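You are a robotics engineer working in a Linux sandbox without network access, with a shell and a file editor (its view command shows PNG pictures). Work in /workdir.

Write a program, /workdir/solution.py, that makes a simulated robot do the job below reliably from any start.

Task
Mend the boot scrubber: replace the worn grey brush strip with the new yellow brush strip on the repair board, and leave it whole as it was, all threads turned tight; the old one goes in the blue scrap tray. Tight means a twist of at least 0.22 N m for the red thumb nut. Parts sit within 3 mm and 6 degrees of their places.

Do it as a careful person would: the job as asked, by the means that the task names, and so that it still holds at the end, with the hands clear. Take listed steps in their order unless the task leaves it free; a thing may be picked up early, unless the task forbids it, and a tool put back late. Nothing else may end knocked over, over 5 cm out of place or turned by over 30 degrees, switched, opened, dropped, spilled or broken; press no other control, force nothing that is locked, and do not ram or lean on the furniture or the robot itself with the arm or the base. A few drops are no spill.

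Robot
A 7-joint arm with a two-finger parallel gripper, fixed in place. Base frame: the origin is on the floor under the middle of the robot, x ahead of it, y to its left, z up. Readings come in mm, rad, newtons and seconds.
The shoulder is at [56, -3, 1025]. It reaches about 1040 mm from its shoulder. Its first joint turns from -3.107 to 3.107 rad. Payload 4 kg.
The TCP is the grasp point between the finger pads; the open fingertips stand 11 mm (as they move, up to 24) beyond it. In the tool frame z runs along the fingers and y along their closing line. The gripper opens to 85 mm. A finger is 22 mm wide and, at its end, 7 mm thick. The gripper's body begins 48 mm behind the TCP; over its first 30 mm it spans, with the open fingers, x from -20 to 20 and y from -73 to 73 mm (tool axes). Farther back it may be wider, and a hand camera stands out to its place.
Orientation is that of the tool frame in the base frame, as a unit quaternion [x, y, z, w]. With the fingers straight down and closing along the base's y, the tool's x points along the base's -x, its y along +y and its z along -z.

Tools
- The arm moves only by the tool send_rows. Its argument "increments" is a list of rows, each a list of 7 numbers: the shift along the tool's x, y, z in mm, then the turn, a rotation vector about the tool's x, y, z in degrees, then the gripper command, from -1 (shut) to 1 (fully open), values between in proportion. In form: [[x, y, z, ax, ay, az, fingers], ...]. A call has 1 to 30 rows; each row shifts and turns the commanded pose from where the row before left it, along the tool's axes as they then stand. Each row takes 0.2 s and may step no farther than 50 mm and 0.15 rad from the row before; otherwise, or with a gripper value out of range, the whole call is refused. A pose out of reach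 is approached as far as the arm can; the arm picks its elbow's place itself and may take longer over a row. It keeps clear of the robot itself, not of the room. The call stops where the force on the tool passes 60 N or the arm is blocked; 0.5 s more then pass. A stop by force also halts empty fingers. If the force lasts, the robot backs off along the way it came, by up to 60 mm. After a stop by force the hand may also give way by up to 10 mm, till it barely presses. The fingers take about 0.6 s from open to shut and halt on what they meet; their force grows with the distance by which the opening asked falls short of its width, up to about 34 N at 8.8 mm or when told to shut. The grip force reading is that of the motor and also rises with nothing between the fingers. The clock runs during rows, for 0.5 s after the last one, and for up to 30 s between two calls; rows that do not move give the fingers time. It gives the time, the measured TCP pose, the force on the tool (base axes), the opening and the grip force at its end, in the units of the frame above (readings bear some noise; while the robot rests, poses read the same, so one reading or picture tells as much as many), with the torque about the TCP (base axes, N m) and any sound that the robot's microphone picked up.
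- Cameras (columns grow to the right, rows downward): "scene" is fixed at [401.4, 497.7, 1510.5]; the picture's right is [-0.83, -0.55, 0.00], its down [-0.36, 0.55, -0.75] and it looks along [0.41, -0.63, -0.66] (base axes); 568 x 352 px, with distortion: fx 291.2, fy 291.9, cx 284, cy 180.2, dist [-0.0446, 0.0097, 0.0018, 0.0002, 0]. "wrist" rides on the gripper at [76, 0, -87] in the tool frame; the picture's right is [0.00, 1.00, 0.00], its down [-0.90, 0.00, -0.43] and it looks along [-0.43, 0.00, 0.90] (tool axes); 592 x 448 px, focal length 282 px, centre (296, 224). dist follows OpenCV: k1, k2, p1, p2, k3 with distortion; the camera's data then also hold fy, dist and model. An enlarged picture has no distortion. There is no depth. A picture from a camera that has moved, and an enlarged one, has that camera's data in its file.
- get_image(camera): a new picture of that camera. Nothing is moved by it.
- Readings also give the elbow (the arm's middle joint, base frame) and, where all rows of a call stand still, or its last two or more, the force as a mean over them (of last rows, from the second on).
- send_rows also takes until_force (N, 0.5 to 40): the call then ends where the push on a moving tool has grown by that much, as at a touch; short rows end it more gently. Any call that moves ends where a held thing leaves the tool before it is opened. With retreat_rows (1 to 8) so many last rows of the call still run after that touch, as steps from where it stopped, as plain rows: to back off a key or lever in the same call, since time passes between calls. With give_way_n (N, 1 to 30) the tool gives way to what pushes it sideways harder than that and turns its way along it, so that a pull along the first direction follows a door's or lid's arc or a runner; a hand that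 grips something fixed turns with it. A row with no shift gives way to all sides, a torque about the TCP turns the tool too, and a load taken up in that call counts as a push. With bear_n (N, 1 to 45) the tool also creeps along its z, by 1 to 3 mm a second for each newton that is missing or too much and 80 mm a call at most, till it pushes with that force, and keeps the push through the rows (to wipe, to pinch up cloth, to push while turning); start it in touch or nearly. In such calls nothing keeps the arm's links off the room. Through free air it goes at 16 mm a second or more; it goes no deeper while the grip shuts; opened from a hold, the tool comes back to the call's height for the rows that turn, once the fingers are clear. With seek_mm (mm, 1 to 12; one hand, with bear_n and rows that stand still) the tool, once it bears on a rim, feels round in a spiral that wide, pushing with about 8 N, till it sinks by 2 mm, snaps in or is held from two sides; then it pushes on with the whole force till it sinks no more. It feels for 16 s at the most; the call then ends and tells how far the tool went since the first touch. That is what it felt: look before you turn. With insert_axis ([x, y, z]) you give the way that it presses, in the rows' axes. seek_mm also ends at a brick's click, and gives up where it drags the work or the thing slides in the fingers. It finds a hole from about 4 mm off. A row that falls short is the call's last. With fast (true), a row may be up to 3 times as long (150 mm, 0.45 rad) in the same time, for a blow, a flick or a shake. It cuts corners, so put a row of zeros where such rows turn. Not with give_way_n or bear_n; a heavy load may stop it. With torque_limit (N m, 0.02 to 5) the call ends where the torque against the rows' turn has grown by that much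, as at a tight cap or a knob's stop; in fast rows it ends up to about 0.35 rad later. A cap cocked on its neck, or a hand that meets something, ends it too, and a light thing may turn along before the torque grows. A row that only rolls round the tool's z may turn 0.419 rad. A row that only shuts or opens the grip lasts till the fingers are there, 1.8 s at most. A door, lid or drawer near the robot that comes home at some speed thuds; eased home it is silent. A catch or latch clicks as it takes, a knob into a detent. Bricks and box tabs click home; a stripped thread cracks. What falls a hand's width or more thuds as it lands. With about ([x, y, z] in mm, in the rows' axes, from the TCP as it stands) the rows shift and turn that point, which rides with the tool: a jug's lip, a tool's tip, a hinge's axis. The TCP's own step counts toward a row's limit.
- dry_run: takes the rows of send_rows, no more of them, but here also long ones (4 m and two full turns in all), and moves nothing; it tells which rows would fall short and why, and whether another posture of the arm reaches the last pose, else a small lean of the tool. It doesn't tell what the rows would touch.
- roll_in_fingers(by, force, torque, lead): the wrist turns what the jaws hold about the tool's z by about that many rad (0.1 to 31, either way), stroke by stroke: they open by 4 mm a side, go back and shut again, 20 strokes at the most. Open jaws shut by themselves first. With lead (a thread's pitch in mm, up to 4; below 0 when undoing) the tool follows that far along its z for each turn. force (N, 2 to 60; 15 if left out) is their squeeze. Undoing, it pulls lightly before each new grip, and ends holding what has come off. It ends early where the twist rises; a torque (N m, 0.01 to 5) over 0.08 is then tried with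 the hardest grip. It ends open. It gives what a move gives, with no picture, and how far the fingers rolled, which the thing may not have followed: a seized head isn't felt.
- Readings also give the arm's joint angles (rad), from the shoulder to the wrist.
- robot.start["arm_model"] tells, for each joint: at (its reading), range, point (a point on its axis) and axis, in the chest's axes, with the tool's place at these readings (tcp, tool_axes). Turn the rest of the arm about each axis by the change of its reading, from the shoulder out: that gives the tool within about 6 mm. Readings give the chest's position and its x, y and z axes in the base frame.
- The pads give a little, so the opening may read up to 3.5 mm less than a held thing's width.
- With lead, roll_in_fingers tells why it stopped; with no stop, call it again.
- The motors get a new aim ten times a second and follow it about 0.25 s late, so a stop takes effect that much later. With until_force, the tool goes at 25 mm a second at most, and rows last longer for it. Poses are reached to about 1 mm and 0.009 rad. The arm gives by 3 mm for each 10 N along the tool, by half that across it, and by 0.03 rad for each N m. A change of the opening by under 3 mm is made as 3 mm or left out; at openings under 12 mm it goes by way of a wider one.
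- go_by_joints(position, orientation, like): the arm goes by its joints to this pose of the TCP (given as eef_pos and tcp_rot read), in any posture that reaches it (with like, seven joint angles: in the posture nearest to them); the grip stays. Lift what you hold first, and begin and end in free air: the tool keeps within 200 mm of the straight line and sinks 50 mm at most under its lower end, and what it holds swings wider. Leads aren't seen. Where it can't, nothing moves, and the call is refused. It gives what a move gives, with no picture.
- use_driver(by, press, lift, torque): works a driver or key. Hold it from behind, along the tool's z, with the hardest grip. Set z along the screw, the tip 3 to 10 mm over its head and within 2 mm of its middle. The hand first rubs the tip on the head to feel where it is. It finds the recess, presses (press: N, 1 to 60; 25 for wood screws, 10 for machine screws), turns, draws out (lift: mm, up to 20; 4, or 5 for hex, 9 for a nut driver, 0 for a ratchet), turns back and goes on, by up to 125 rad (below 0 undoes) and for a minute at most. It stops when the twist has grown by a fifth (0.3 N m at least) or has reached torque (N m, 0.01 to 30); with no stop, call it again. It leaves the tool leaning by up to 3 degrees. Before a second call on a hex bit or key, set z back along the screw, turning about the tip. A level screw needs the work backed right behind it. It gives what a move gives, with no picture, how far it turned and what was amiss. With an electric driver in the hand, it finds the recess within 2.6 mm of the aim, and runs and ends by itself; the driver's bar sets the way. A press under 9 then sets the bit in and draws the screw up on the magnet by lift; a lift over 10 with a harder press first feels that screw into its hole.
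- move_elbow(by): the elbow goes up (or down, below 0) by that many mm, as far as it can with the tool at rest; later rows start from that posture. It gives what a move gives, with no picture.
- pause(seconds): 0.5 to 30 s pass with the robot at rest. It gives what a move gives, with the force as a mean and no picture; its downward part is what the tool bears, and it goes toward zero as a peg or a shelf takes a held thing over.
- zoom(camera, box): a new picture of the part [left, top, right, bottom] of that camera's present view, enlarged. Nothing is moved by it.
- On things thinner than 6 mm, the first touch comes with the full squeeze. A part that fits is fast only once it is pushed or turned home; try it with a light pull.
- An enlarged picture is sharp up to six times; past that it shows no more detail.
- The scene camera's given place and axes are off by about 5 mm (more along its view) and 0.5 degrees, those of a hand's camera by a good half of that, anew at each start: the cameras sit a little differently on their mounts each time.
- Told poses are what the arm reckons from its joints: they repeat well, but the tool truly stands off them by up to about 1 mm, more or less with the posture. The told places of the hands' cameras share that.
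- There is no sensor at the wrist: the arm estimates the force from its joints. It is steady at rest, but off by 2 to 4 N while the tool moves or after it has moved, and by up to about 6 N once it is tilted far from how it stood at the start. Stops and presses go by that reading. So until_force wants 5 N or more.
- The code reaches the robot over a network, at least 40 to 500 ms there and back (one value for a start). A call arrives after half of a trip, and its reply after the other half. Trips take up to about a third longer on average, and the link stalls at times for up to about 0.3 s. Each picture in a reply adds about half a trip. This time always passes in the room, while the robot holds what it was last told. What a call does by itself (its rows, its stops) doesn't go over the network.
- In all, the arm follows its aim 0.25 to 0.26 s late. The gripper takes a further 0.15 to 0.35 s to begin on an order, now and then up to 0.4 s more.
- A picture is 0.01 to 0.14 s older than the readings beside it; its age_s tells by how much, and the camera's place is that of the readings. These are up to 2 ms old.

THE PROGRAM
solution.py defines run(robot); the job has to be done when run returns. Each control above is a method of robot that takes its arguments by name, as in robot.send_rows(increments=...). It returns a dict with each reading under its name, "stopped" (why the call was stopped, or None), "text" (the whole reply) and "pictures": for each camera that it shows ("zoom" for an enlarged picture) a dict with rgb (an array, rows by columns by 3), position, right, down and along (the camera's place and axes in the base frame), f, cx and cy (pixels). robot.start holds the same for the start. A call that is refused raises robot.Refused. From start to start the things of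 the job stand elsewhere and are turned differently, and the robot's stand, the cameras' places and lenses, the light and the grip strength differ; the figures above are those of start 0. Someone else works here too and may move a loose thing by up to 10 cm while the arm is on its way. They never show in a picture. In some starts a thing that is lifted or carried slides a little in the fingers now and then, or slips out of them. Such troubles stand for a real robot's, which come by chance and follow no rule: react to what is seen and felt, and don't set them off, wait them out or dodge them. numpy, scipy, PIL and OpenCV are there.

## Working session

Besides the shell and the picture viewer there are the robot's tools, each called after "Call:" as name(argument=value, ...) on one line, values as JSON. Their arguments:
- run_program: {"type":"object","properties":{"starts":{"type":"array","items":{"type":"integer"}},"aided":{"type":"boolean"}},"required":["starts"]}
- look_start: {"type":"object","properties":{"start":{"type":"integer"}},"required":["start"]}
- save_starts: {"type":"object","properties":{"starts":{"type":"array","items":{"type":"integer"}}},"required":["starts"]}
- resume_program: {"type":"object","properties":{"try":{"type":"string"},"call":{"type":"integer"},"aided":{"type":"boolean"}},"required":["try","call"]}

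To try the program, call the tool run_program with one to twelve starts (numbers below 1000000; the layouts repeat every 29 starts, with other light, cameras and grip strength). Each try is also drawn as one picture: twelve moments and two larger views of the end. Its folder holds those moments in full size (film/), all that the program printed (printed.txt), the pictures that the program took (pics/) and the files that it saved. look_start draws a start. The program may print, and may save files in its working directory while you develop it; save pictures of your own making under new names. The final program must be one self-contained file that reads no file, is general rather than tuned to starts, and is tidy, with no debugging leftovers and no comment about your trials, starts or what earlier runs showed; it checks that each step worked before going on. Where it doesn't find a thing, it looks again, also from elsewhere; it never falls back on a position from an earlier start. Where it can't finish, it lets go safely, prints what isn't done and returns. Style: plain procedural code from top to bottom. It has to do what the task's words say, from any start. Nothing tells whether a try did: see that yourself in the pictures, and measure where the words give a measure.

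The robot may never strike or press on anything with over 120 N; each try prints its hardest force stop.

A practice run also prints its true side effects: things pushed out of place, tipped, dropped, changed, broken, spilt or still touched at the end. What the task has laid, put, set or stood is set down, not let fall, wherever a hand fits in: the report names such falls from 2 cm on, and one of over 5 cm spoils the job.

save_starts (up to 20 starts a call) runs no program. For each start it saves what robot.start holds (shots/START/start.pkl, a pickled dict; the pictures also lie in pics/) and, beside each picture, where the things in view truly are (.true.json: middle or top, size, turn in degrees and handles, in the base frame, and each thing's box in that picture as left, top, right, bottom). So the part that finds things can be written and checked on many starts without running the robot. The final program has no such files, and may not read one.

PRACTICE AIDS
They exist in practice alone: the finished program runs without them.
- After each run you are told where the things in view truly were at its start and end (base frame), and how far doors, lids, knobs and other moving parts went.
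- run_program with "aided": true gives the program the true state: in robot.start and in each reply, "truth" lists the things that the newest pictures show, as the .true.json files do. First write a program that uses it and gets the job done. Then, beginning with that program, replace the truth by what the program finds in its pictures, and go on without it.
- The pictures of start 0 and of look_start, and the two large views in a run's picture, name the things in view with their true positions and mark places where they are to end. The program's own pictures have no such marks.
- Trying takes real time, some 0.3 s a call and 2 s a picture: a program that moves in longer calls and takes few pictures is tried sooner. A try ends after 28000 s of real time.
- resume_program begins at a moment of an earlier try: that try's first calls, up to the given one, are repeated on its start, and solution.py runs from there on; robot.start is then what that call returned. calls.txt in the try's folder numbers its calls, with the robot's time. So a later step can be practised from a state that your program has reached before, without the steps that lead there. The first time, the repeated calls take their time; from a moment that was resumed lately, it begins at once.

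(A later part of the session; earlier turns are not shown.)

```bash
cd /workdir; for s in 0 9 26; do echo "== $s"; grep -n -A14 -m1 "SHOT nut_parked_zoom" runs/016_start$s/printed.txt | cut -c1-600; done
```

```text
== 0
237:SHOT nut_parked_zoom 391.6 [('yellow br', [621.0, -193.0, 803.0], -91.0, 9), ('black sid', [649.0, -105.0, 824.0], -90.0, 1), ('black sid', [650.0, -274.0, 854.0], 90.0, 2), ('red thumb', [484.0, -146.0, 767.0], -102.0, 0), ('red thumb', [483.0, -236.0, 767.0], -74.0, 0), ('worn grey', [623.0, 87.0, 781.0], 0.0, 0), ('boot scru', [649.0, -190.0, 813.0], -90.0, 0), ('blue scra', [625.0, 88.0, 774.0], -90.0, 0)]
238-go [ 485. -235.  785.] t 392.9 pos [483.1, -236.8, 785.7] q [1.0, 0.001, 0.0, 0.002] F [0.8, -0.4, 0.3] T [0.03, 0.21, 0.08] open 48.7 0.1 []
239-go [ 485. -235.  785.] t 394.3 pos [483.2, -236.9, 785.7] q [1.0, 0.001, 0.0, 0.002] F [0.8, -0.3, 0.2] T [0.04, 0.21, 0.08] open 33.1 34.2 ['mean force: [0.81, -0.26, 0.26]']
240-go [ 485. -235.  896.] t 395.6 pos [483.3, -236.1, 897.4] q [1.0, 0.001, 0.0, 0.002] F [-0.8, -1.6, -1.2] T [0.26, -0.06, 0.04] open 33.1 33.7 []
241-go [ 590. -285.  896.] t 397.0 pos [580.2, -289.6, 897.9] q [0.973, -0.231, -0.012, 0.006] F [-15.1, -2.2, 3.5] T [0.3, 0.31, -0.22] open 33.1 33.9 []
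242-spin -165.0 t 399.6 pos [584.0, -290.5, 896.4] q [0.355, 0.935, -0.003, -0.006] F [-7.9, -5.2, -0.1] T [0.46, 0.08, 0.07] open 33.1 33.9 []
243-      j7 2.363
244-go [ 650. -285.  896.] t 401.2 pos [642.0, -290.2, 895.2] q [0.354, 0.935, -0.006, -0.008] F [-11.6, -1.6, 0.4] T [0.26, 0.33, -0.17] open 33.1 33.8 []
245-SHOT nut_held_zoom 401.2 [('yellow br', [638.0, -246.0, 788.0], -63.0, 2), ('yellow br', [689.0, -220.0, 791.0], -61.0, 2), ('yellow br', [734.0, -198.0, 786.0], -63.0, 2), ('yellow br', [782.0, -173.0, 785.0], -62.0, 2), ('black sid', [673.0, -135.0, 824.0], -62.0, 1), ('black sid', [754.0, -285.0, 839.0], 99.0, 3), ('red thumb', [484.0, -146.0, 767.0], -102.0, 0), ('red thumb', [642.0, -290.0, 878.0], 64.0, 2), ('worn grey', [623.0, 87.0, 781.0], 0.0, 0), ('boot scru', [711.0, -210.0, 813.0], -63.0, 2), ('blue scra', [625.0, 88.0, 774.0], -90.0, 0)]
246-go [ 650. -285.  895.] t 402.8 pos [648.5, -286.0, 896.4] q [0.347, 0.938, -0.003, 0.0] F [-0.2, -2.5, 0.7] T [0.38, 0.01, -0.06] open 33.1 33.9 []
247-go [ 650. -285.  884.] t 405.0 pos [648.5, -285.7, 884.6] q [0.347, 0.938, -0.003, 0.0] F [-0.6, -3.7, 1.4] T [0.59, 0.0, -0.05] open 33.1 34.2 []
248-go [ 650.  -285.   883.3] t 405.8 pos [648.7, -285.5, 884.8] q [0.347, 0.938, -0.003, 0.0] F [-0.6, -3.7, 1.4] T [0.61, -0.02, -0.04] open 33.1 33.9 []
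249-spin 330.0 t 411.6 pos [648.5, -285.8, 882.9] q [0.091, 0.996, -0.003, 0.0] F [-1.9, -4.2, -0.1] T [0.67, -0.18, -0.06] open 33.1 34.2 []
250-      j7 -2.489
251-go [ 650.  -285.   882.4] t 412.8 pos [648.5, -285.8, 882.9] q [0.095, 0.995, -0.003, 0.0] F [-1.5, -4.3, 0.1] T [0.67, -0.11, -0.05] open 46.1 0.1 ['mean force: [-1.61, -4.23, 0.02]']
== 9
237:SHOT nut_parked_zoom 423.9 [('yellow br', [622.0, -142.0, 803.0], 90.0, 9), ('black sid', [650.0, -56.0, 825.0], -90.0, 2), ('black sid', [650.0, -224.0, 854.0], 90.0, 2), ('red thumb', [485.0, -96.0, 767.0], -104.0, 0), ('red thumb', [483.0, -186.0, 767.0], -82.0, 0), ('worn grey', [623.0, 139.0, 781.0], 0.0, 0), ('boot scru', [650.0, -140.0, 813.0], -90.0, 0), ('blue scra', [625.0, 139.0, 774.0], -91.0, 0)]
238-go [ 485. -185.  785.] t 425.5 pos [483.1, -185.7, 785.3] q [1.0, 0.0, 0.0, 0.002] F [-0.1, -0.6, 1.2] T [-0.11, -0.1, 0.17] open 48.6 0.0 []
239-go [ 485. -185.  785.] t 427.0 pos [483.0, -185.6, 785.3] q [1.0, 0.0, 0.0, 0.002] F [0.2, -0.5, 1.3] T [-0.05, -0.02, 0.16] open 33.4 40.7 ['mean force: [0.1, -0.57, 1.19]']
240-go [ 485. -185.  896.] t 428.7 pos [483.5, -185.4, 897.0] q [1.0, 0.0, 0.0, 0.002] F [1.3, -1.1, -0.6] T [0.13, 0.16, -0.04] open 33.4 41.9 []
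241-go [ 590. -235.  896.] t 430.2 pos [578.6, -238.3, 895.4] q [0.981, -0.194, -0.011, 0.003] F [-17.1, 1.7, 3.6] T [-0.11, 0.4, 0.07] open 33.4 41.7 []
242-spin -165.0 t 433.3 pos [588.3, -235.7, 895.8] q [0.316, 0.949, -0.002, -0.001] F [1.1, -0.3, -0.9] T [0.08, 0.12, -0.05] open 33.4 41.6 []
243-      j7 2.271
244-go [ 650. -235.  896.] t 434.8 pos [648.4, -235.3, 895.5] q [0.316, 0.949, -0.002, -0.001] F [0.4, -1.2, 0.6] T [0.04, 0.18, 0.01] open 33.4 41.6 []
245-SHOT nut_held_zoom 434.8 [('yellow br', [602.0, -174.0, 786.0], -75.0, 0), ('yellow br', [657.0, -159.0, 791.0], 106.0, 2), ('yellow br', [707.0, -147.0, 786.0], -75.0, 0), ('yellow br', [759.0, -133.0, 786.0], -75.0, 0), ('black sid', [659.0, -72.0, 822.0], -75.0, 1), ('black sid', [715.0, -241.0, 847.0], 30.0, 2), ('red thumb', [485.0, -96.0, 767.0], -104.0, 0), ('red thumb', [648.0, -235.0, 878.0], 62.0, 3), ('worn grey', [623.0, 139.0, 781.0], 0.0, 0), ('boot scru', [681.0, -154.0, 813.0], -75.0, 0), ('blue scra', [625.0, 139.0, 774.0], -91.0, 0)]
246-go [ 650. -235.  895.] t 436.0 pos [648.5, -235.5, 894.9] q [0.316, 0.949, -0.002, -0.001] F [1.0, -1.0, 0.1] T [0.0, 0.16, 0.03] open 33.4 42.3 []
247-go [ 650. -235.  884.] t 438.3 pos [648.6, -235.4, 884.0] q [0.316, 0.949, -0.002, -0.001] F [1.4, -1.0, 0.3] T [0.16, 0.24, 0.08] open 33.4 41.7 []
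248-go [ 650.  -235.   883.3] t 439.2 pos [648.6, -235.3, 883.1] q [0.316, 0.949, -0.002, -0.001] F [1.5, -1.1, 0.2] T [0.25, 0.25, 0.04] open 33.4 41.7 []
249-spin 330.0 t 445.0 pos [648.5, -234.7, 881.3] q [0.059, 0.998, -0.002, -0.001] F [0.9, -0.5, 0.1] T [0.05, 0.1, 0.12] open 33.4 41.6 []
250-      j7 -2.447
251-go [ 650.  -235.   882.4] t 446.4 pos [648.4, -235.2, 881.4] q [0.059, 0.998, -0.002, -0.001] F [0.9, -0.7, 0.5] T [0.08, 0.09, 0.11] open 46.0 0.1 ['mean force: [0.9, -0.68, 0.42]']
== 26
237:SHOT nut_parked_zoom 395.5 [('yellow br', [622.0, -43.0, 803.0], -90.0, 9), ('black sid', [650.0, 44.0, 825.0], -90.0, 2), ('black sid', [650.0, -125.0, 854.0], 93.0, 2), ('red thumb', [484.0, 4.0, 767.0], -105.0, 0), ('red thumb', [483.0, -87.0, 767.0], -89.0, 0), ('worn grey', [623.0, 236.0, 781.0], 0.0, 0), ('boot scru', [650.0, -41.0, 813.0], -90.0, 0), ('blue scra', [625.0, 237.0, 774.0], -90.0, 0)]
238-go [485. -85. 785.] t 396.7 pos [483.0, -86.3, 784.3] q [1.0, 0.0, -0.003, 0.002] F [0.7, -0.9, -1.1] T [0.13, 0.19, 0.13] open 49.3 0.0 []
239-go [485. -85. 785.] t 398.4 pos [483.2, -86.2, 784.8] q [1.0, 0.0, -0.002, 0.002] F [1.1, -0.6, -1.0] T [0.04, 0.22, 0.11] open 33.9 35.5 ['mean force: [1.04, -0.63, -0.93]']
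240-go [485. -85. 896.] t 399.9 pos [483.0, -85.9, 896.6] q [1.0, 0.0, -0.002, 0.002] F [2.1, -1.0, 0.6] T [0.06, 0.38, 0.0] open 33.9 35.9 []
241-go [ 590. -135.  896.] t 401.2 pos [579.6, -140.0, 895.2] q [0.992, -0.123, -0.013, 0.005] F [-16.4, -1.7, 1.8] T [-0.14, 0.45, -0.18] open 33.9 35.8 []
242-spin -165.0 t 404.1 pos [583.7, -149.5, 895.2] q [0.253, 0.967, -0.01, -0.005] F [-9.5, -15.8, -0.8] T [-0.11, 0.09, -0.03] open 33.9 35.4 []
243-      j7 2.225
244-go [ 650. -135.  896.] t 405.4 pos [639.6, -151.2, 895.5] q [0.249, 0.969, -0.008, -0.009] F [-15.5, -14.8, 2.3] T [0.06, 0.39, 0.42] open 33.9 35.0 []
245-SHOT nut_held_zoom 405.4 [('yellow br', [639.0, -58.0, 788.0], -70.0, 1), ('yellow br', [694.0, -36.0, 798.0], -69.0, 7), ('yellow br', [741.0, -22.0, 786.0], -70.0, 1), ('yellow br', [792.0, -3.0, 785.0], -70.0, 1), ('black sid', [688.0, 49.0, 827.0], -71.0, 3), ('black sid', [751.0, -109.0, 852.0], 86.0, 3), ('red thumb', [484.0, 4.0, 767.0], -105.0, 0), ('red thumb', [639.0, -152.0, 878.0], 63.0, 2), ('worn grey', [624.0, 236.0, 781.0], 0.0, 0), ('boot scru', [716.0, -30.0, 813.0], -70.0, 1), ('blue scra', [625.0, 237.0, 774.0], -90.0, 0)]
246-go [ 650. -135.  895.] t 406.3 pos [639.8, -151.0, 895.6] q [0.247, 0.969, -0.008, -0.009] F [-17.2, -14.2, 3.1] T [0.06, 0.38, 0.45] open 33.9 34.7 []
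247-go [ 650. -135.  884.] t 408.1 pos [640.1, -154.6, 892.2] q [0.25, 0.968, -0.008, -0.007] F [-2.1, -4.6, 1.0] T [0.39, 0.22, 0.11] open 33.9 35.3 ["stopped in row 7: the force on the tool changed by as much as was asked; the commanded pose now lies on the row's line, as far along as the tool got"]
248-go [ 651. -135.  895.] t 408.9 pos [640.7, -155.0, 893.9] q [0.251, 0.968, -0.008, -0.008] F [-3.0, -2.8, -0.4] T [0.01, 0.13, 0.02] open 33.9 35.4 []
249-go [ 651. -135.  884.] t 411.1 pos [640.6, -157.1, 886.4] q [0.252, 0.968, -0.007, -0.007] F [-3.9, -4.8, 3.5] T [0.14, 0.31, 0.3] open 33.9 35.5 []
250-go [ 651.  -135.   883.3] t 411.8 pos [640.6, -157.2, 886.0] q [0.252, 0.968, -0.007, -0.007] F [-3.3, -5.1, 3.4] T [0.2, 0.26, 0.3] open 33.9 35.7 []
251-spin 330.0 t 418.1 pos [642.9, -151.0, 882.6] q [-0.011, 1.0, -0.005, -0.009] F [0.8, -1.6, -0.7] T [0.31, 0.26, -0.08] open 33.9 35.2 []
```

```bash
cd /workdir; cat sheet.py; cat > dump.py <<'EOF'
import pickle,sys,cv2,numpy as np
def load(s,run='016'): return pickle.load(open(f'/workdir/runs/{run}_start{s}/log.pkl','rb'))
def sheet(ims,cols,out,labels=None,scale=1):
    ims=[np.ascontiguousarray(i if i.ndim==3 else np.dstack([i]*3)).astype(np.uint8) for i in ims]
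    if scale!=1: ims=[cv2.resize(i,None,fx=scale,fy=scale,interpolation=cv2.INTER_AREA if scale<1 else cv2.INTER_CUBIC) for i in ims]
    h=max(i.shape[0] for i in ims); w=max(i.shape[1] for i in ims)
    rows=(len(ims)+cols-1)//cols
    S=np.zeros((rows*h,cols*w,3),np.uint8)
    for k,i in enumerate(ims):
        i=i.copy()
        if labels: cv2.putText(i,str(labels[k]),(4,14),0,0.5,(255,0,255),1,cv2.LINE_AA)
        S[k//cols*h:k//cols*h+i.shape[0],k%cols*w:k%cols*w+i.shape[1]]=i
    cv2.imwrite(out,S[...,::-1])
if __name__=='__main__':
    L=load(sys.argv[1]); tags=sys.argv[3:]
    E=[e for e in L if e['tag'] in tags]
    sheet([e['pic']['rgb'] for e in E],int(sys.argv[2]),'tmp/s.png',[e['tag'] for e in E])
EOF
python3 dump.py 9 3 survey frame0 nut_held brush_on stud_in_brush brush_held
```

```text
import sys
from PIL import Image,ImageDraw
out=sys.argv[1]; cols=int(sys.argv[2]); fs=sys.argv[3:]
ims=[Image.open(f).convert('RGB') for f in fs]
w=max(i.width for i in ims);h=max(i.height for i in ims)
rows=(len(ims)+cols-1)//cols
S=Image.new('RGB',(w*cols,h*rows))
for k,i in enumerate(ims):
    ImageDraw.Draw(i).text((3,3),fs[k][-34:],fill=(255,0,255))
    S.paste(i,((k%cols)*w,(k//cols)*h))
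S.save(out)
```

View /workdir/tmp/s.png

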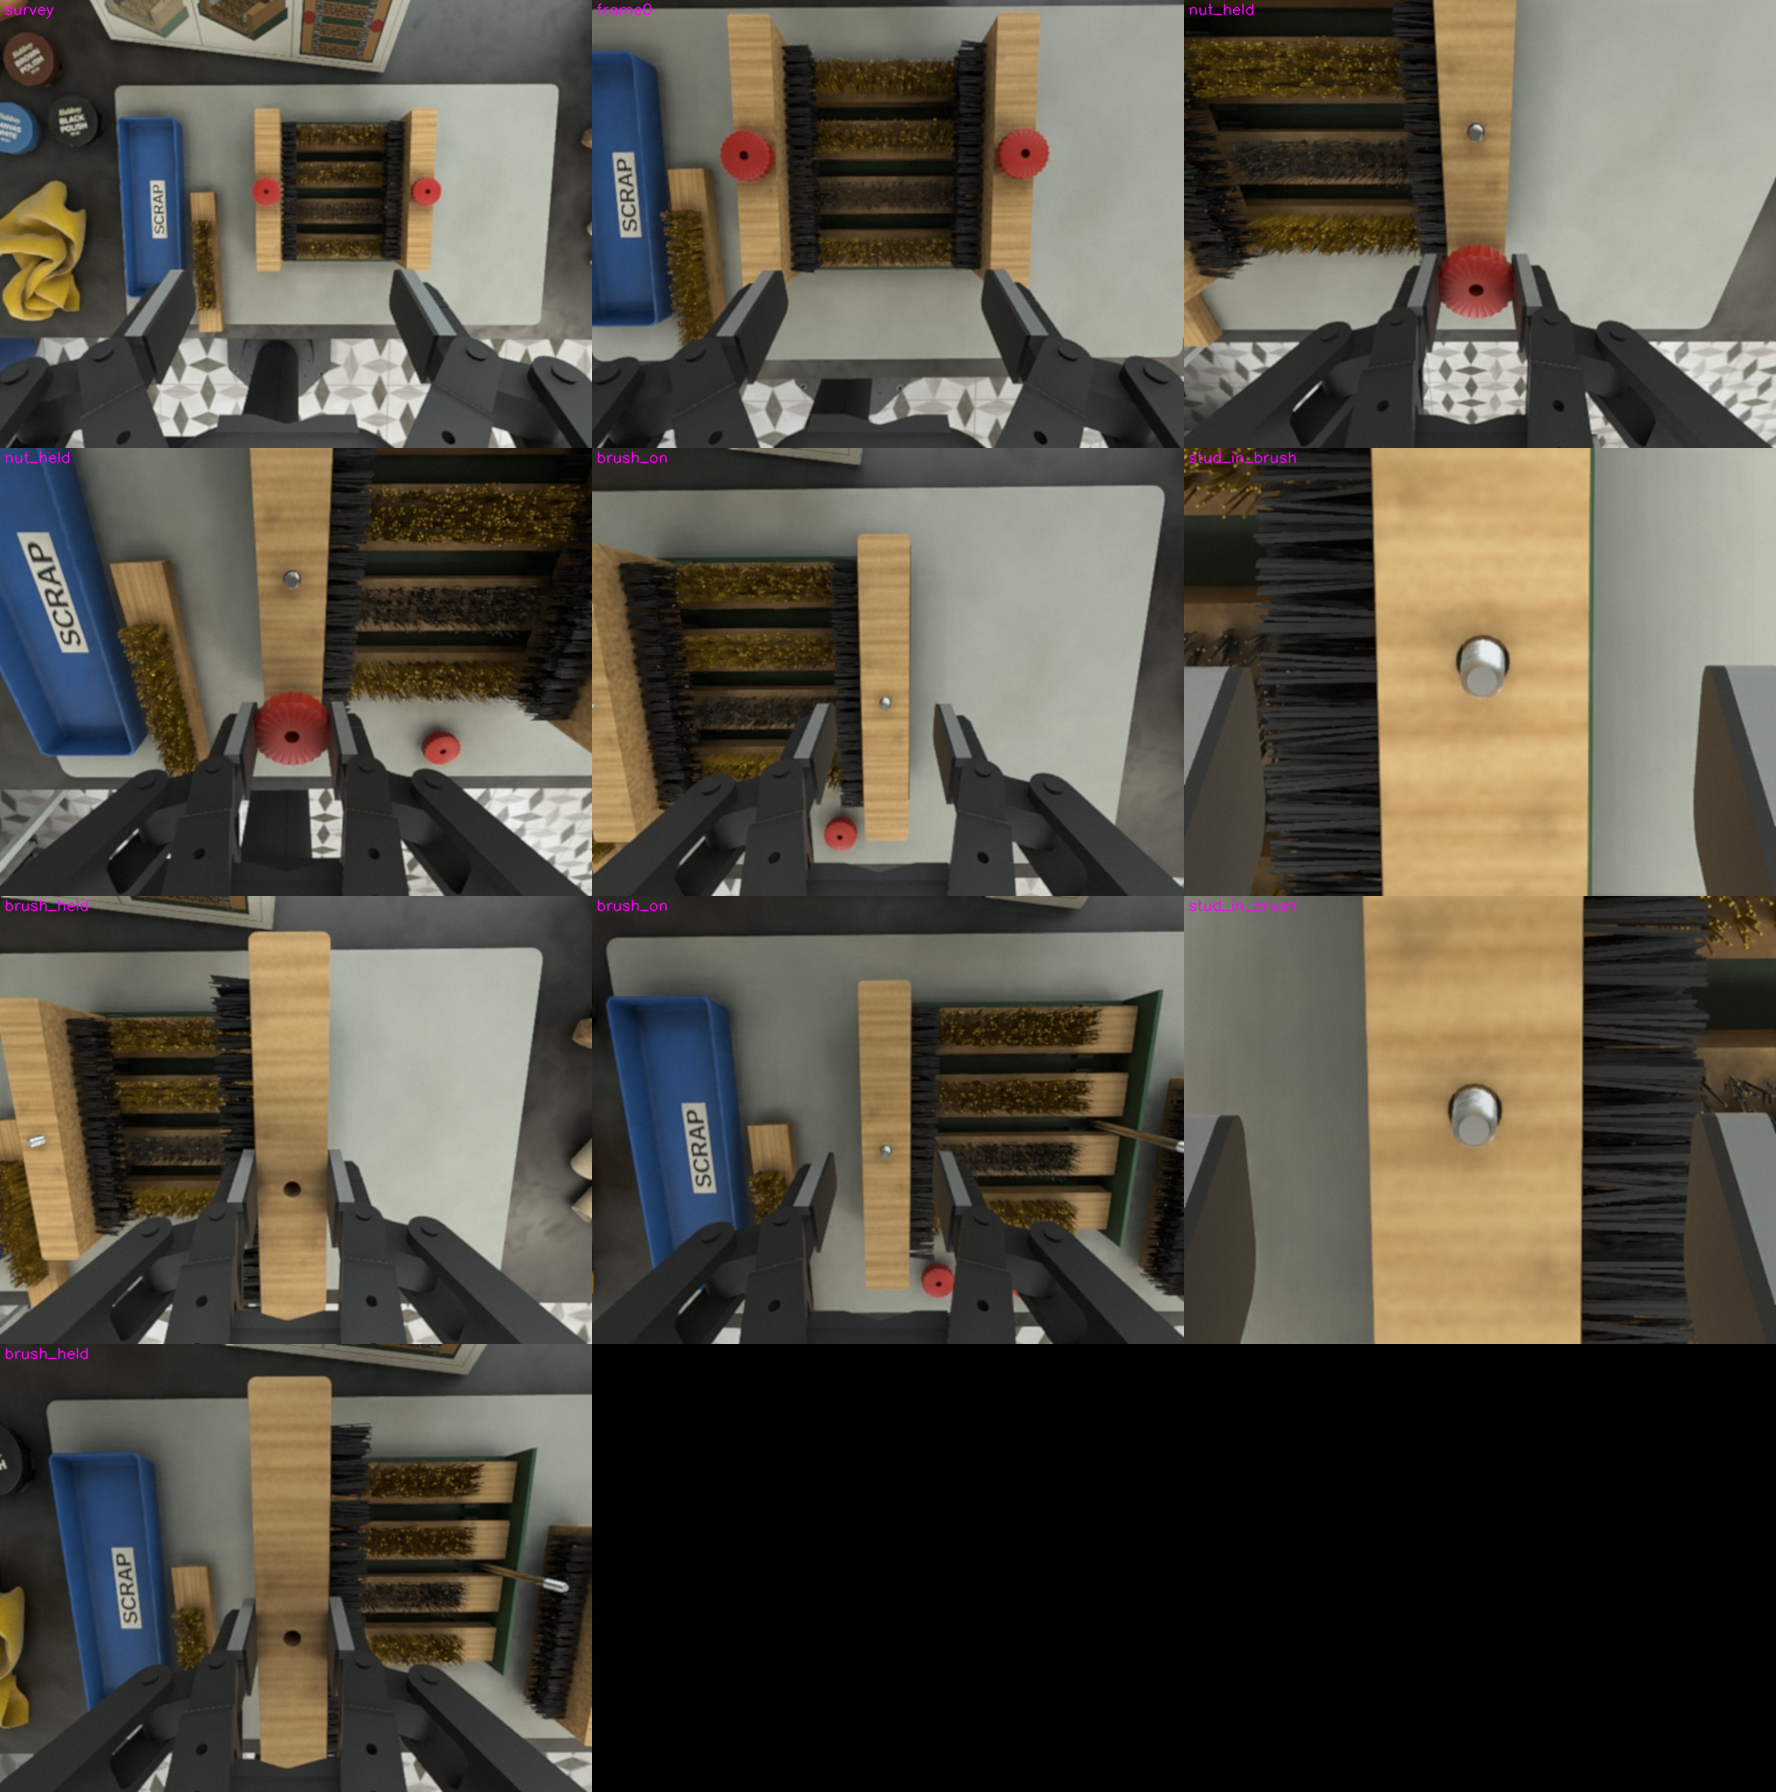

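```bash
cd /workdir; python3 dump.py 13 3 frame1 stud side_survey worn_hover worn_held over_tray new_hover new_held new_held_zoom new_in
```

```text
(no output)
```

View /workdir/tmp/s.png

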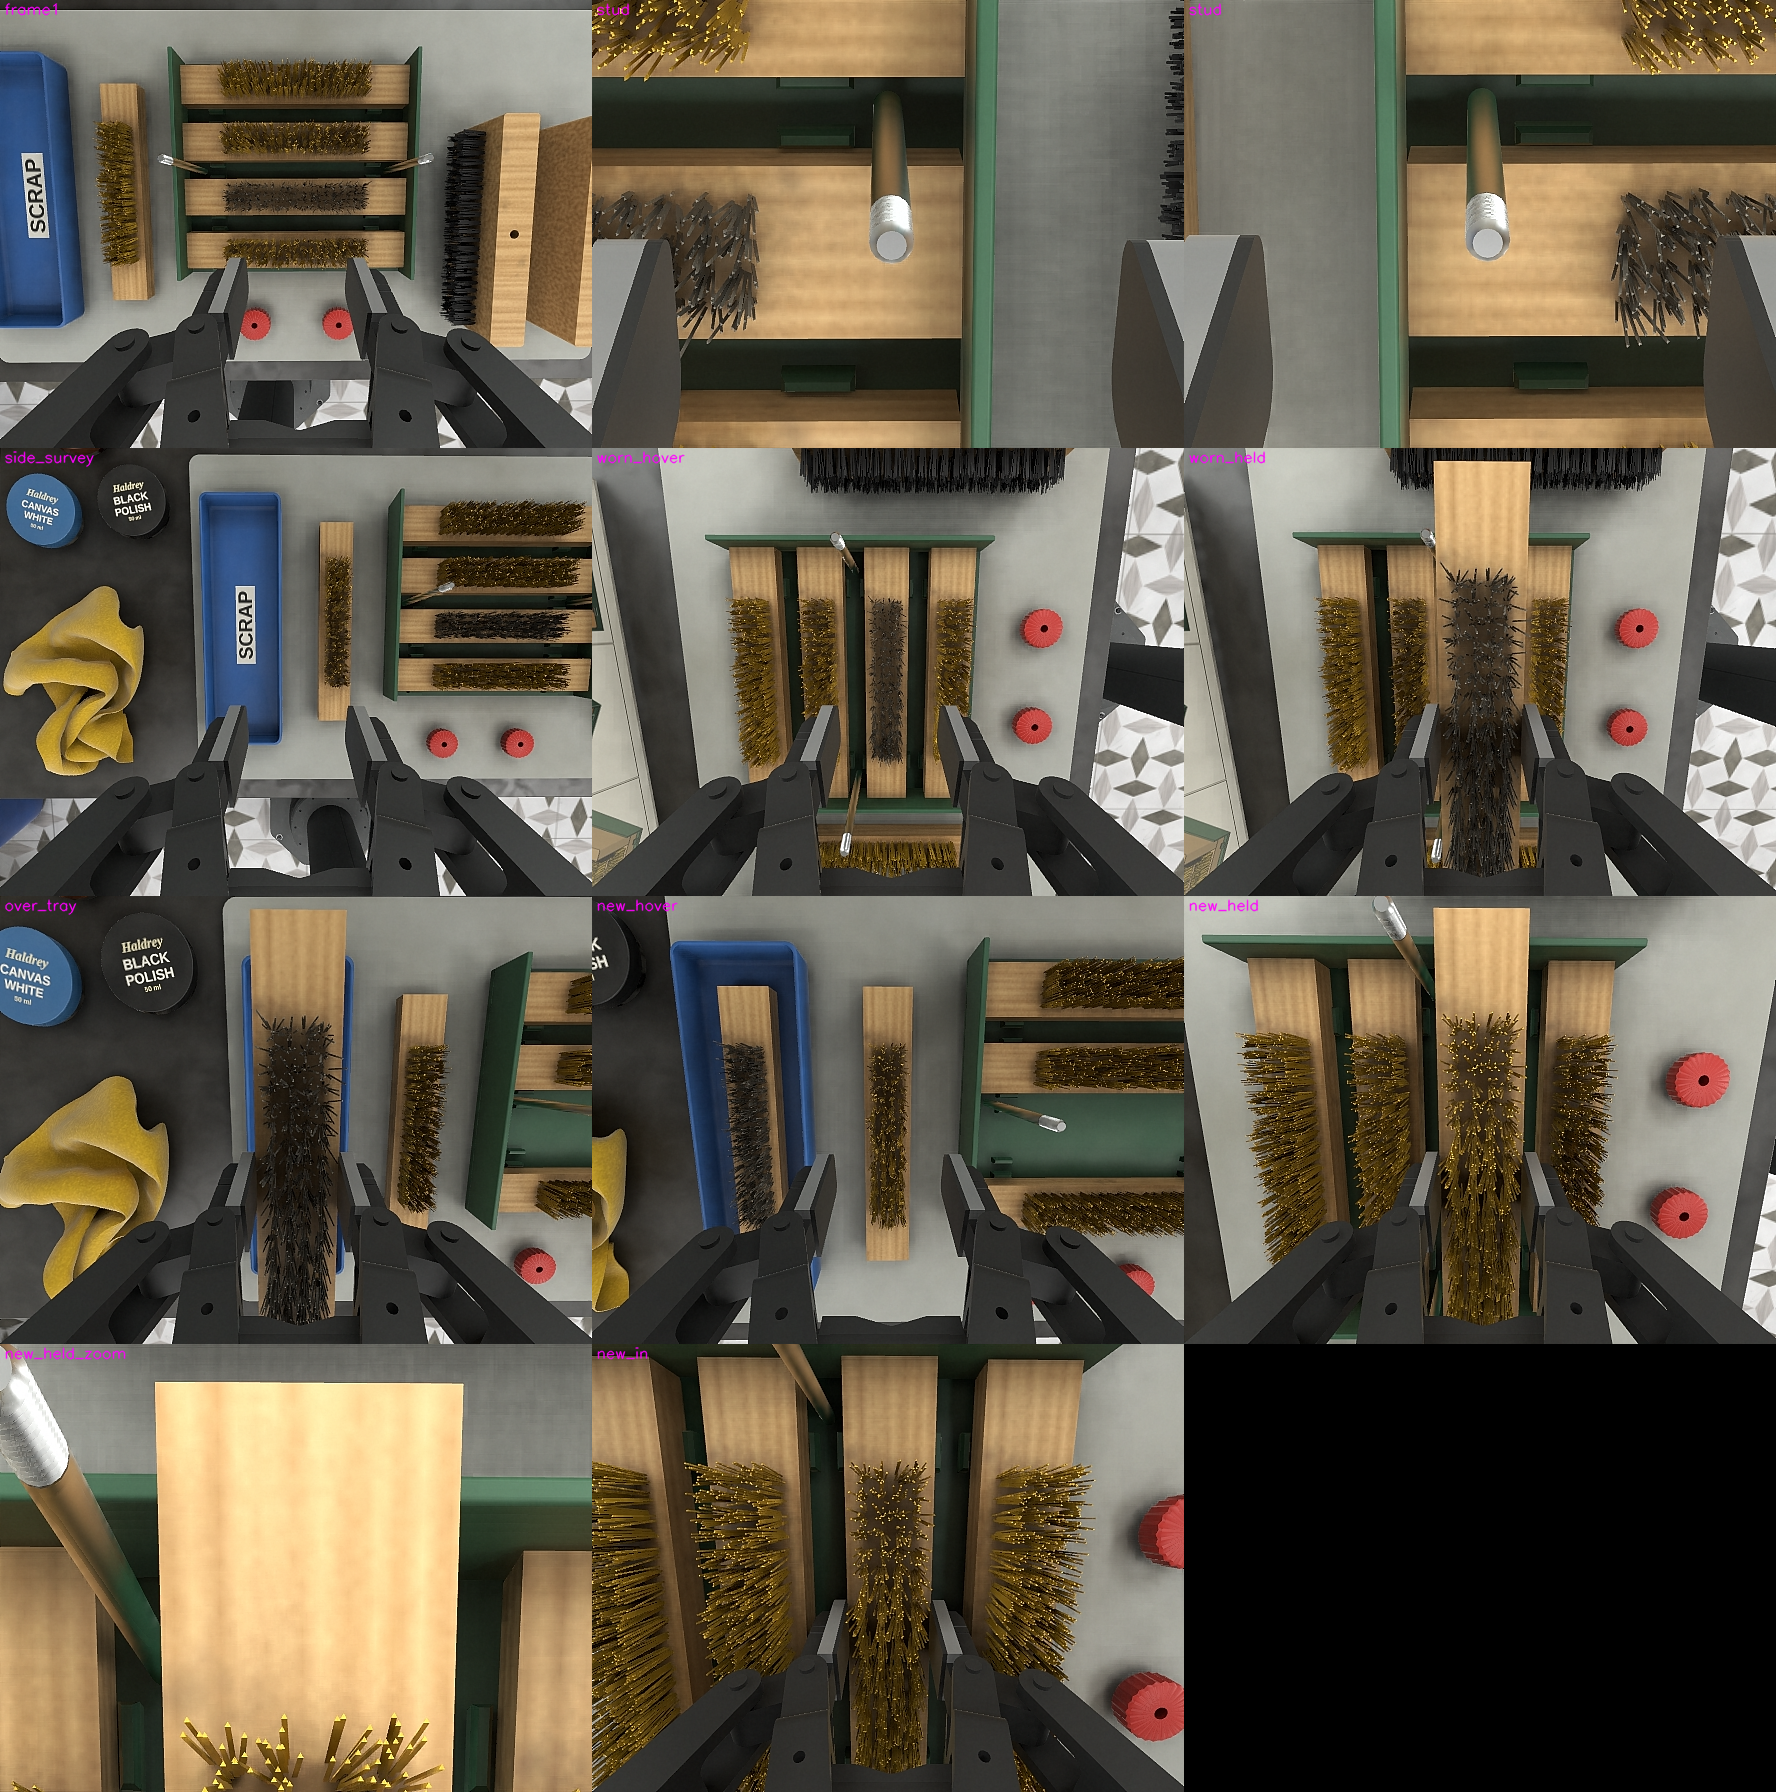

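```bash
cd /workdir; python3 - <<'EOF'
from dump import *
ims=[];lab=[]
for s,tags in ((13,('park_survey','brush_parked','brush_held_zoom','nut_parked','nut_parked_zoom','nut_held_zoom')),):
    L=load(s)
    for t in tags:
        e=[e for e in L if e['tag']==t][0]; ims.append(e['pic']['rgb']); lab.append(f'{s} {t}')
for s in (28,4,23):
    L=load(s)
    for e in L[-3:]:
        if e['tag']!='fail' or s==28: ims.append(e['pic']['rgb']); lab.append(f'{s} {e["tag"]}')
sheet(ims[:12],3,'tmp/s.png',lab)
EOF
for s in 28 7 1; do echo == $s; tail -22 runs/016_start$s/printed.txt | cut -c1-420; done
```

```text
== 28
go [ 640. -450.  900.] t 371.0 pos [638.8, -451.6, 901.0] q [0.992, 0.001, 0.13, 0.001] F [0.4, -0.2, -0.6] T [0.06, -0.03, 0.24] open 47.1 0.1 []
SHOT brush_parked 371.0 [('yellow br', [672.0, -193.0, 803.0], -90.0, 9), ('black sid', [639.0, -462.0, 795.0], -90.0, 0), ('black sid', [639.0, -366.0, 795.0], 90.0, 0), ('red thumb', [534.0, -147.0, 767.0], -99.0, 0), ('red thumb', [534.0, -236.0, 767.0], -75.0, 0), ('worn grey', [673.0, 85.0, 781.0], 0.0, 0), ('boot scru', [700.0, -191.0, 813.0], -90.0, 0)]
go [ 640. -450.  840.] t 372.4 pos [638.4, -451.8, 841.2] q [0.991, 0.002, 0.13, 0.0] F [1.0, -2.3, -0.9] T [0.77, -0.58, 0.29] open 47.1 0.0 []
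go [ 640. -450.  840.] t 373.6 pos [638.4, -451.2, 842.5] q [0.991, 0.003, 0.132, 0.0] F [-1.7, 1.4, 2.7] T [0.31, -0.05, 0.48] open 31.5 34.0 ['mean force: [-1.09, -0.34, 2.25]']
go [ 640. -450.  956.] t 375.7 pos [638.6, -451.4, 957.0] q [0.992, -0.001, 0.126, 0.004] F [-0.7, -2.2, -4.1] T [0.34, 0.03, 0.2] open 29.9 33.7 []
go [700. -95. 956.] t 379.1 pos [699.8, -96.3, 955.8] q [0.992, 0.0, 0.129, 0.002] F [-0.8, -2.9, -2.5] T [0.41, 0.11, 0.22] open 29.9 33.6 []
SHOT brush_held2 379.1 [('yellow br', [672.0, -193.0, 803.0], -90.0, 9), ('black sid', [789.0, -108.0, 891.0], -90.0, 12), ('black sid', [639.0, -366.0, 795.0], 90.0, 0), ('red thumb', [534.0, -147.0, 767.0], -99.0, 0), ('red thumb', [534.0, -236.0, 767.0], -75.0, 0), ('worn grey', [673.0, 85.0, 781.0], 0.0, 0), ('boot scru', [700.0, -191.0, 813.0], -90.0, 0), ('blue scra', [675.0, 87.0, 774.0], -90.0, 0)]
SHOT brush_held_zoom 379.1 [('yellow br', [672.0, -193.0, 803.0], -90.0, 9), ('black sid', [789.0, -108.0, 891.0], -90.0, 12), ('black sid', [639.0, -366.0, 795.0], 90.0, 0), ('red thumb', [534.0, -147.0, 767.0], -99.0, 0), ('red thumb', [534.0, -236.0, 767.0], -75.0, 0), ('worn grey', [673.0, 85.0, 781.0], 0.0, 0), ('boot scru', [700.0, -191.0, 813.0], -90.0, 0), ('blue scra', [675.0, 87.0, 774.0], -90.0, 0)]
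go [700. -95. 951.] t 380.0 pos [699.4, -96.6, 950.5] q [0.992, 0.0, 0.129, 0.002] F [-1.4, -2.1, -2.1] T [0.44, 0.14, 0.46] open 29.9 33.9 []
go [700. -95. 938.] t 381.7 pos [699.9, -96.3, 949.6] q [0.991, 0.0, 0.133, 0.003] F [-0.2, -1.9, -0.5] T [0.36, 0.24, 0.36] open 29.9 33.9 ["stopped in row 5: the force on the tool changed by as much as was asked; the commanded pose now lies on the row's line, as far along as the tool got"]
go [701.5 -95.  951. ] t 382.4 pos [701.1, -96.7, 950.4] q [0.991, 0.0, 0.131, 0.002] F [-0.7, -0.7, -1.8] T [0.2, 0.18, 0.25] open 29.9 33.6 []
go [701.5 -95.  938. ] t 384.3 pos [701.5, -96.0, 949.6] q [0.991, 0.0, 0.131, 0.002] F [1.7, 0.4, -2.3] T [0.12, 0.22, 0.26] open 29.9 34.3 ["stopped in row 7: the force on the tool changed by as much as was asked; the commanded pose now lies on the row's line, as far along as the tool got"]
go [698.5 -95.  951. ] t 385.2 pos [697.8, -96.8, 950.8] q [0.991, 0.0, 0.131, 0.003] F [0.7, -0.7, -2.9] T [0.08, 0.36, 0.16] open 29.9 34.1 []
go [698.5 -95.  938. ] t 386.6 pos [698.5, -96.7, 950.4] q [0.991, 0.0, 0.132, 0.003] F [1.8, -1.8, -0.8] T [0.28, 0.29, 0.18] open 29.9 33.5 ["stopped in row 4: the force on the tool changed by as much as was asked; the commanded pose now lies on the row's line, as far along as the tool got"]
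go [700.  -93.5 951. ] t 387.4 pos [699.3, -96.0, 950.1] q [0.992, 0.0, 0.13, 0.003] F [0.5, -2.0, -1.2] T [0.25, 0.2, 0.29] open 29.9 33.5 []
go [700.  -93.5 938. ] t 388.9 pos [700.1, -95.5, 950.2] q [0.991, 0.0, 0.131, 0.002] F [1.1, -2.0, -0.2] T [0.32, 0.25, 0.39] open 29.9 33.7 ["stopped in row 5: the force on the tool changed by as much as was asked; the commanded pose now lies on the row's line, as far along as the tool got"]
go [700.  -96.5 951. ] t 390.4 pos [699.6, -98.2, 950.3] q [0.991, 0.0, 0.13, 0.002] F [-0.5, -1.8, -2.8] T [0.39, 0.12, 0.14] open 29.9 34.3 []
go [700.  -96.5 938. ] t 391.8 pos [699.8, -98.1, 950.2] q [0.991, 0.0, 0.131, 0.002] F [-0.1, -1.3, -1.9] T [0.28, 0.02, 0.18] open 29.9 33.3 ["stopped in row 4: the force on the tool changed by as much as was asked; the commanded pose now lies on the row's line, as far along as the tool got"]
FAILED no hole
SHOT fail 391.8 [('yellow br', [672.0, -192.0, 803.0], -90.0, 9), ('black sid', [785.0, -110.0, 879.0], -90.0, 17), ('black sid', [639.0, -366.0, 795.0], 90.0, 0), ('red thumb', [534.0, -147.0, 767.0], -99.0, 0), ('red thumb', [534.0, -237.0, 767.0], -75.0, 0), ('worn grey', [673.0, 85.0, 781.0], 0.0, 0), ('boot scru', [700.0, -191.0, 813.0], -90.0, 0), ('blue scra', [675.0, 87.0, 774.0], -90.0, 0)]
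go [660.  -96.5 960. ] t 394.4 pos [659.4, -97.0, 959.5] q [0.985, -0.001, 0.172, 0.001] F [-0.5, -2.0, -3.5] T [0.41, 0.14, 0.01] open 29.9 34.1 []
SHOT fail2 394.4 [('yellow br', [672.0, -192.0, 803.0], -90.0, 9), ('black sid', [749.0, -109.0, 895.0], -90.0, 13), ('black sid', [639.0, -366.0, 795.0], 90.0, 0), ('red thumb', [534.0, -147.0, 767.0], -99.0, 0), ('red thumb', [534.0, -237.0, 767.0], -75.0, 0), ('worn grey', [673.0, 85.0, 781.0], 0.0, 0), ('boot scru', [700.0, -191.0, 813.0], -90.0, 0), ('blue scra', [675.0, 87.0, 774.0], -90.0, 0)]
== 7
      j7 -1.054
go [ 750.  -185.   881.6] t 551.5 pos [748.6, -185.0, 880.3] q [0.78, -0.626, 0.001, 0.001] F [0.6, -0.4, 0.6] T [0.06, 0.04, 0.16] open 46.5 0.1 ['mean force: [0.73, -0.3, 0.94]']
go [ 750. -185.  895.] t 552.2 pos [748.4, -184.7, 893.2] q [0.78, -0.626, 0.001, 0.001] F [0.9, -0.6, 0.3] T [0.05, 0.09, 0.16] open 46.5 0.0 []
go [ 690. -185.  915.] t 553.6 pos [688.6, -184.6, 913.1] q [0.78, -0.626, 0.001, 0.0] F [1.2, -1.6, 0.0] T [0.2, 0.18, 0.14] open 46.5 0.0 []
spin -52.4 t 554.9 pos [688.6, -185.2, 914.0] q [0.976, -0.216, 0.0, 0.001] F [1.0, -0.8, -0.3] T [0.17, 0.2, 0.17] open 46.5 0.2 []
      j7 -0.257
SHOT nut_done 554.9 [('yellow br', [722.0, -90.0, 786.0], -90.0, 0), ('black sid', [750.0, -6.0, 821.0], -90.0, 0), ('black sid', [749.0, -174.0, 821.0], 89.0, 0), ('red thumb', [584.0, -45.0, 767.0], -104.0, 0), ('red thumb', [749.0, -185.0, 865.0], 13.0, 0), ('worn grey', [724.0, 188.0, 781.0], 0.0, 0), ('boot scru', [749.0, -90.0, 813.0], -90.0, 0), ('blue scra', [725.0, 188.0, 774.0], -90.0, 0)]
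go [585. -45. 915.] t 556.8 pos [583.0, -46.0, 913.7] q [1.0, 0.004, -0.001, 0.001] F [0.6, -0.2, 1.1] T [-0.07, 0.17, 0.25] open 46.5 0.0 []
SHOT nut_parked 556.8 [('yellow br', [722.0, -90.0, 786.0], -90.0, 0), ('black sid', [750.0, -6.0, 821.0], -90.0, 0), ('black sid', [749.0, -174.0, 821.0], 89.0, 0), ('red thumb', [584.0, -45.0, 767.0], -104.0, 0), ('red thumb', [749.0, -185.0, 865.0], 13.0, 0), ('worn grey', [724.0, 188.0, 781.0], 0.0, 0), ('boot scru', [749.0, -90.0, 813.0], -90.0, 0), ('blue scra', [725.0, 188.0, 774.0], -90.0, 0)]
go [585. -45. 830.] t 558.3 pos [582.9, -45.8, 828.3] q [1.0, 0.003, -0.002, 0.0] F [-0.1, 0.2, 0.7] T [-0.08, 0.02, 0.18] open 46.5 0.0 []
SHOT nut_parked_zoom 558.3 [('yellow br', [722.0, -90.0, 786.0], -90.0, 0), ('black sid', [750.0, -6.0, 821.0], -90.0, 0), ('black sid', [749.0, -174.0, 821.0], 89.0, 0), ('red thumb', [598.0, -5.0, 767.0], -100.0, 0), ('red thumb', [749.0, -185.0, 865.0], 13.0, 0), ('worn grey', [724.0, 188.0, 781.0], 0.0, 0), ('boot scru', [749.0, -90.0, 813.0], -90.0, 0), ('blue scra', [725.0, 188.0, 774.0], -90.0, 0)]
go [585. -45. 785.] t 559.5 pos [583.3, -46.3, 783.4] q [1.0, 0.003, -0.002, 0.0] F [0.7, 0.3, 0.7] T [-0.13, 0.09, 0.18] open 46.5 0.1 []
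go [585. -45. 785.] t 560.9 pos [583.2, -46.2, 783.5] q [1.0, 0.003, -0.002, 0.001] F [0.4, 0.4, 0.2] T [-0.09, 0.08, 0.17] open 0.0 22.9 ['mean force: [0.43, 0.35, 0.33]']
go [585. -45. 896.] t 562.4 pos [582.8, -46.4, 895.5] q [1.0, 0.004, 0.0, 0.001] F [0.1, -0.5, 0.7] T [-0.03, 0.1, 0.21] open 0.0 23.2 []
go [690.   5. 896.] t 563.9 pos [687.5, 4.7, 894.4] q [1.0, 0.004, -0.001, 0.001] F [0.5, 0.1, 0.3] T [-0.03, 0.17, 0.18] open 0.0 23.1 []
spin -165.0 t 567.1 pos [688.1, 4.4, 895.8] q [0.124, 0.992, -0.002, 0.002] F [0.3, -0.5, 0.6] T [0.01, 0.1, 0.14] open 0.0 22.7 []
      j7 2.4
go [750.   5. 896.] t 568.5 pos [747.8, 5.0, 894.8] q [0.124, 0.992, -0.001, 0.002] F [0.1, -0.5, 0.5] T [0.01, 0.13, 0.13] open 0.0 23.1 []
FAILED lost
SHOT fail 568.5 [('yellow br', [722.0, -90.0, 786.0], -90.0, 0), ('black sid', [750.0, -6.0, 821.0], -90.0, 0), ('black sid', [749.0, -174.0, 821.0], 89.0, 0), ('red thumb', [611.0, 37.0, 767.0], -108.0, 0), ('red thumb', [749.0, -185.0, 865.0], 13.0, 0), ('worn grey', [724.0, 188.0, 781.0], 0.0, 0), ('boot scru', [749.0, -90.0, 813.0], -90.0, 0), ('blue scra', [725.0, 188.0, 774.0], -90.0, 0)]
go [710.   5. 960.] t 575.3 pos [707.9, 4.4, 958.4] q [0.984, 0.002, 0.176, 0.001] F [1.2, -0.7, -1.3] T [0.0, 0.09, 0.18] open 0.0 22.4 []
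SHOT fail2 575.3 [('yellow br', [722.0, -90.0, 786.0], -90.0, 0), ('black sid', [750.0, -6.0, 821.0], -90.0, 0), ('black sid', [749.0, -174.0, 821.0], 89.0, 0), ('red thumb', [611.0, 37.0, 767.0], -108.0, 0), ('red thumb', [749.0, -185.0, 865.0], 13.0, 0), ('worn grey', [724.0, 188.0, 781.0], 0.0, 0), ('boot scru', [749.0, -90.0, 813.0], -90.0, 0), ('blue scra', [725.0, 188.0, 774.0], -90.0, 0)]
== 1
go [573. -40. 915.] t 330.6 pos [571.0, -39.6, 914.5] q [0.701, -0.7, 0.094, 0.095] F [0.5, -1.4, -1.5] T [0.26, 0.1, -0.08] open 36.0 38.3 []
SHOT worn_held 330.6 [('yellow br', [584.0, 129.0, 778.0], -167.0, 0), ('black sid', [538.0, -311.0, 795.0], -90.0, 0), ('black sid', [539.0, -215.0, 795.0], 90.0, 0), ('red thumb', [434.0, 4.0, 767.0], -106.0, 0), ('red thumb', [433.0, -86.0, 767.0], -89.0, 0), ('worn grey', [571.0, -40.0, 903.0], -90.0, 0), ('boot scru', [599.0, -40.0, 813.0], -90.0, 0), ('blue scra', [575.0, 238.0, 774.0], -90.0, 0)]
go [575. 238. 915.] t 334.2 pos [572.7, 238.4, 912.9] q [0.991, 0.002, 0.13, 0.0] F [-0.2, -0.5, -1.0] T [0.09, 0.06, -0.16] open 36.0 38.6 []
SHOT over_tray 334.2 [('yellow br', [584.0, 129.0, 778.0], -167.0, 0), ('black sid', [538.0, -311.0, 795.0], -90.0, 0), ('black sid', [539.0, -215.0, 795.0], 90.0, 0), ('red thumb', [434.0, 4.0, 767.0], -106.0, 0), ('red thumb', [433.0, -86.0, 767.0], -89.0, 0), ('worn grey', [573.0, 239.0, 902.0], 0.0, 0), ('blue scra', [575.0, 238.0, 774.0], -90.0, 0), ('boot scru', [599.0, -40.0, 813.0], -90.0, 0)]
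go [575. 238. 915.] t 335.4 pos [573.2, 238.5, 912.9] q [0.991, 0.001, 0.13, 0.0] F [-0.6, -0.8, -0.8] T [0.07, 0.03, -0.15] open 36.0 38.6 ['mean force: [-0.59, -0.77, -0.84]']
go [575. 238. 805.] t 336.8 pos [573.5, 237.0, 802.6] q [0.991, 0.0, 0.131, 0.0] F [-0.5, -1.1, -0.6] T [0.07, -0.05, 0.0] open 36.0 38.5 []
go [575. 238. 785.] t 339.0 pos [574.2, 237.6, 793.1] q [0.991, 0.001, 0.133, 0.0] F [-1.3, -0.9, 1.2] T [0.12, -0.02, -0.05] open 36.0 39.2 ["stopped in row 8: the force on the tool changed by as much as was asked; the commanded pose now lies on the row's line, as far along as the tool got"]
go [575.  238.  793.1] t 340.3 pos [573.2, 237.9, 793.0] q [0.991, 0.001, 0.131, 0.004] F [0.4, -1.2, 0.6] T [0.24, 0.26, -0.07] open 46.0 0.0 ['mean force: [-0.09, -1.21, 0.66]']
go [575. 238. 925.] t 342.6 pos [573.3, 238.0, 923.9] q [0.992, 0.001, 0.129, 0.002] F [-0.3, 0.5, 0.1] T [-0.04, -0.14, -0.06] open 46.0 0.0 []
go [510. 130. 990.] t 344.4 pos [508.1, 129.8, 989.3] q [0.985, 0.003, 0.17, 0.002] F [0.5, 0.0, 0.7] T [-0.07, 0.03, -0.08] open 46.0 0.1 []
SHOT side_survey2 344.4 [('yellow br', [584.0, 129.0, 778.0], -167.0, 0), ('black sid', [538.0, -311.0, 795.0], -90.0, 0), ('black sid', [539.0, -215.0, 795.0], 90.0, 0), ('red thumb', [434.0, 4.0, 767.0], -106.0, 0), ('red thumb', [433.0, -86.0, 767.0], -89.0, 0), ('worn grey', [573.0, 239.0, 781.0], 0.0, 0), ('blue scra', [575.0, 238.0, 774.0], -90.0, 0), ('boot scru', [599.0, -40.0, 813.0], -90.0, 0)]
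go [584. 129. 890.] t 347.1 pos [582.0, 129.2, 890.1] q [0.985, 0.112, 0.129, -0.015] F [0.9, -0.6, -0.1] T [0.15, 0.03, -0.05] open 49.2 0.0 []
SHOT new_hover 347.1 [('yellow br', [584.0, 129.0, 778.0], -167.0, 0), ('black sid', [538.0, -311.0, 795.0], -90.0, 0), ('black sid', [539.0, -215.0, 795.0], 90.0, 0), ('red thumb', [434.0, 4.0, 767.0], -106.0, 0), ('red thumb', [433.0, -86.0, 767.0], -89.0, 0), ('worn grey', [573.0, 239.0, 781.0], 0.0, 0), ('blue scra', [575.0, 238.0, 774.0], -90.0, 0), ('boot scru', [599.0, -40.0, 813.0], -90.0, 0)]
go [584. 129. 820.] t 348.6 pos [581.9, 128.4, 819.6] q [0.985, 0.112, 0.129, -0.015] F [0.8, -2.1, 1.6] T [0.31, -0.02, -0.06] open 49.2 0.1 []
go [584. 129. 789.] t 351.0 pos [582.7, 128.0, 799.8] q [0.985, 0.111, 0.132, -0.011] F [-0.1, -2.2, 2.4] T [0.19, -0.17, -0.16] open 47.6 1.2 ["stopped in row 8: the force on the tool changed by as much as was asked; the commanded pose now lies on the row's line, as far along as the tool got"]
go [584.  129.  799.8] t 352.6 pos [583.1, 127.1, 802.4] q [0.985, 0.111, 0.13, -0.009] F [0.7, -2.3, 5.6] T [0.03, -0.04, -0.19] open 28.1 38.9 ['mean force: [0.46, -2.61, 5.36]']
SHOT new_grip 352.6 [('yellow br', [645.0, 140.0, 778.0], -168.0, 0), ('black sid', [538.0, -311.0, 795.0], -90.0, 0), ('black sid', [539.0, -215.0, 795.0], 90.0, 0), ('red thumb', [434.0, 4.0, 767.0], -106.0, 0), ('red thumb', [433.0, -86.0, 767.0], -89.0, 0), ('worn grey', [573.0, 239.0, 781.0], 0.0, 0), ('blue scra', [575.0, 238.0, 774.0], -90.0, 0), ('boot scru', [599.0, -40.0, 813.0], -90.0, 0)]
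go [584. 129. 915.] t 354.6 pos [581.9, 128.9, 915.0] q [0.985, 0.113, 0.128, -0.011] F [-1.7, -1.7, -1.6] T [0.28, -0.2, -0.25] open 28.1 38.8 []
FAILED lost
SHOT fail 354.6 [('yellow br', [644.0, 142.0, 890.0], -168.0, 1), ('black sid', [538.0, -311.0, 795.0], -90.0, 0), ('black sid', [539.0, -215.0, 795.0], 90.0, 0), ('red thumb', [434.0, 4.0, 767.0], -106.0, 0), ('red thumb', [433.0, -86.0, 767.0], -89.0, 0), ('worn grey', [573.0, 239.0, 781.0], 0.0, 0), ('blue scra', [575.0, 238.0, 774.0], -90.0, 0), ('boot scru', [599.0, -40.0, 813.0], -90.0, 0)]
go [544. 129. 960.] t 357.7 pos [542.4, 128.9, 959.4] q [0.985, 0.002, 0.173, 0.0] F [1.2, -0.9, -1.1] T [0.18, 0.11, -0.13] open 28.1 38.5 []
SHOT fail2 357.7 [('yellow br', [608.0, 128.0, 941.0], 179.0, 5), ('black sid', [538.0, -311.0, 795.0], -90.0, 0), ('black sid', [539.0, -215.0, 795.0], 90.0, 0), ('red thumb', [434.0, 4.0, 767.0], -106.0, 0), ('red thumb', [433.0, -86.0, 767.0], -89.0, 0), ('worn grey', [573.0, 239.0, 781.0], 0.0, 0), ('blue scra', [575.0, 238.0, 774.0], -90.0, 0), ('boot scru', [599.0, -40.0, 813.0], -90.0, 0)]
```

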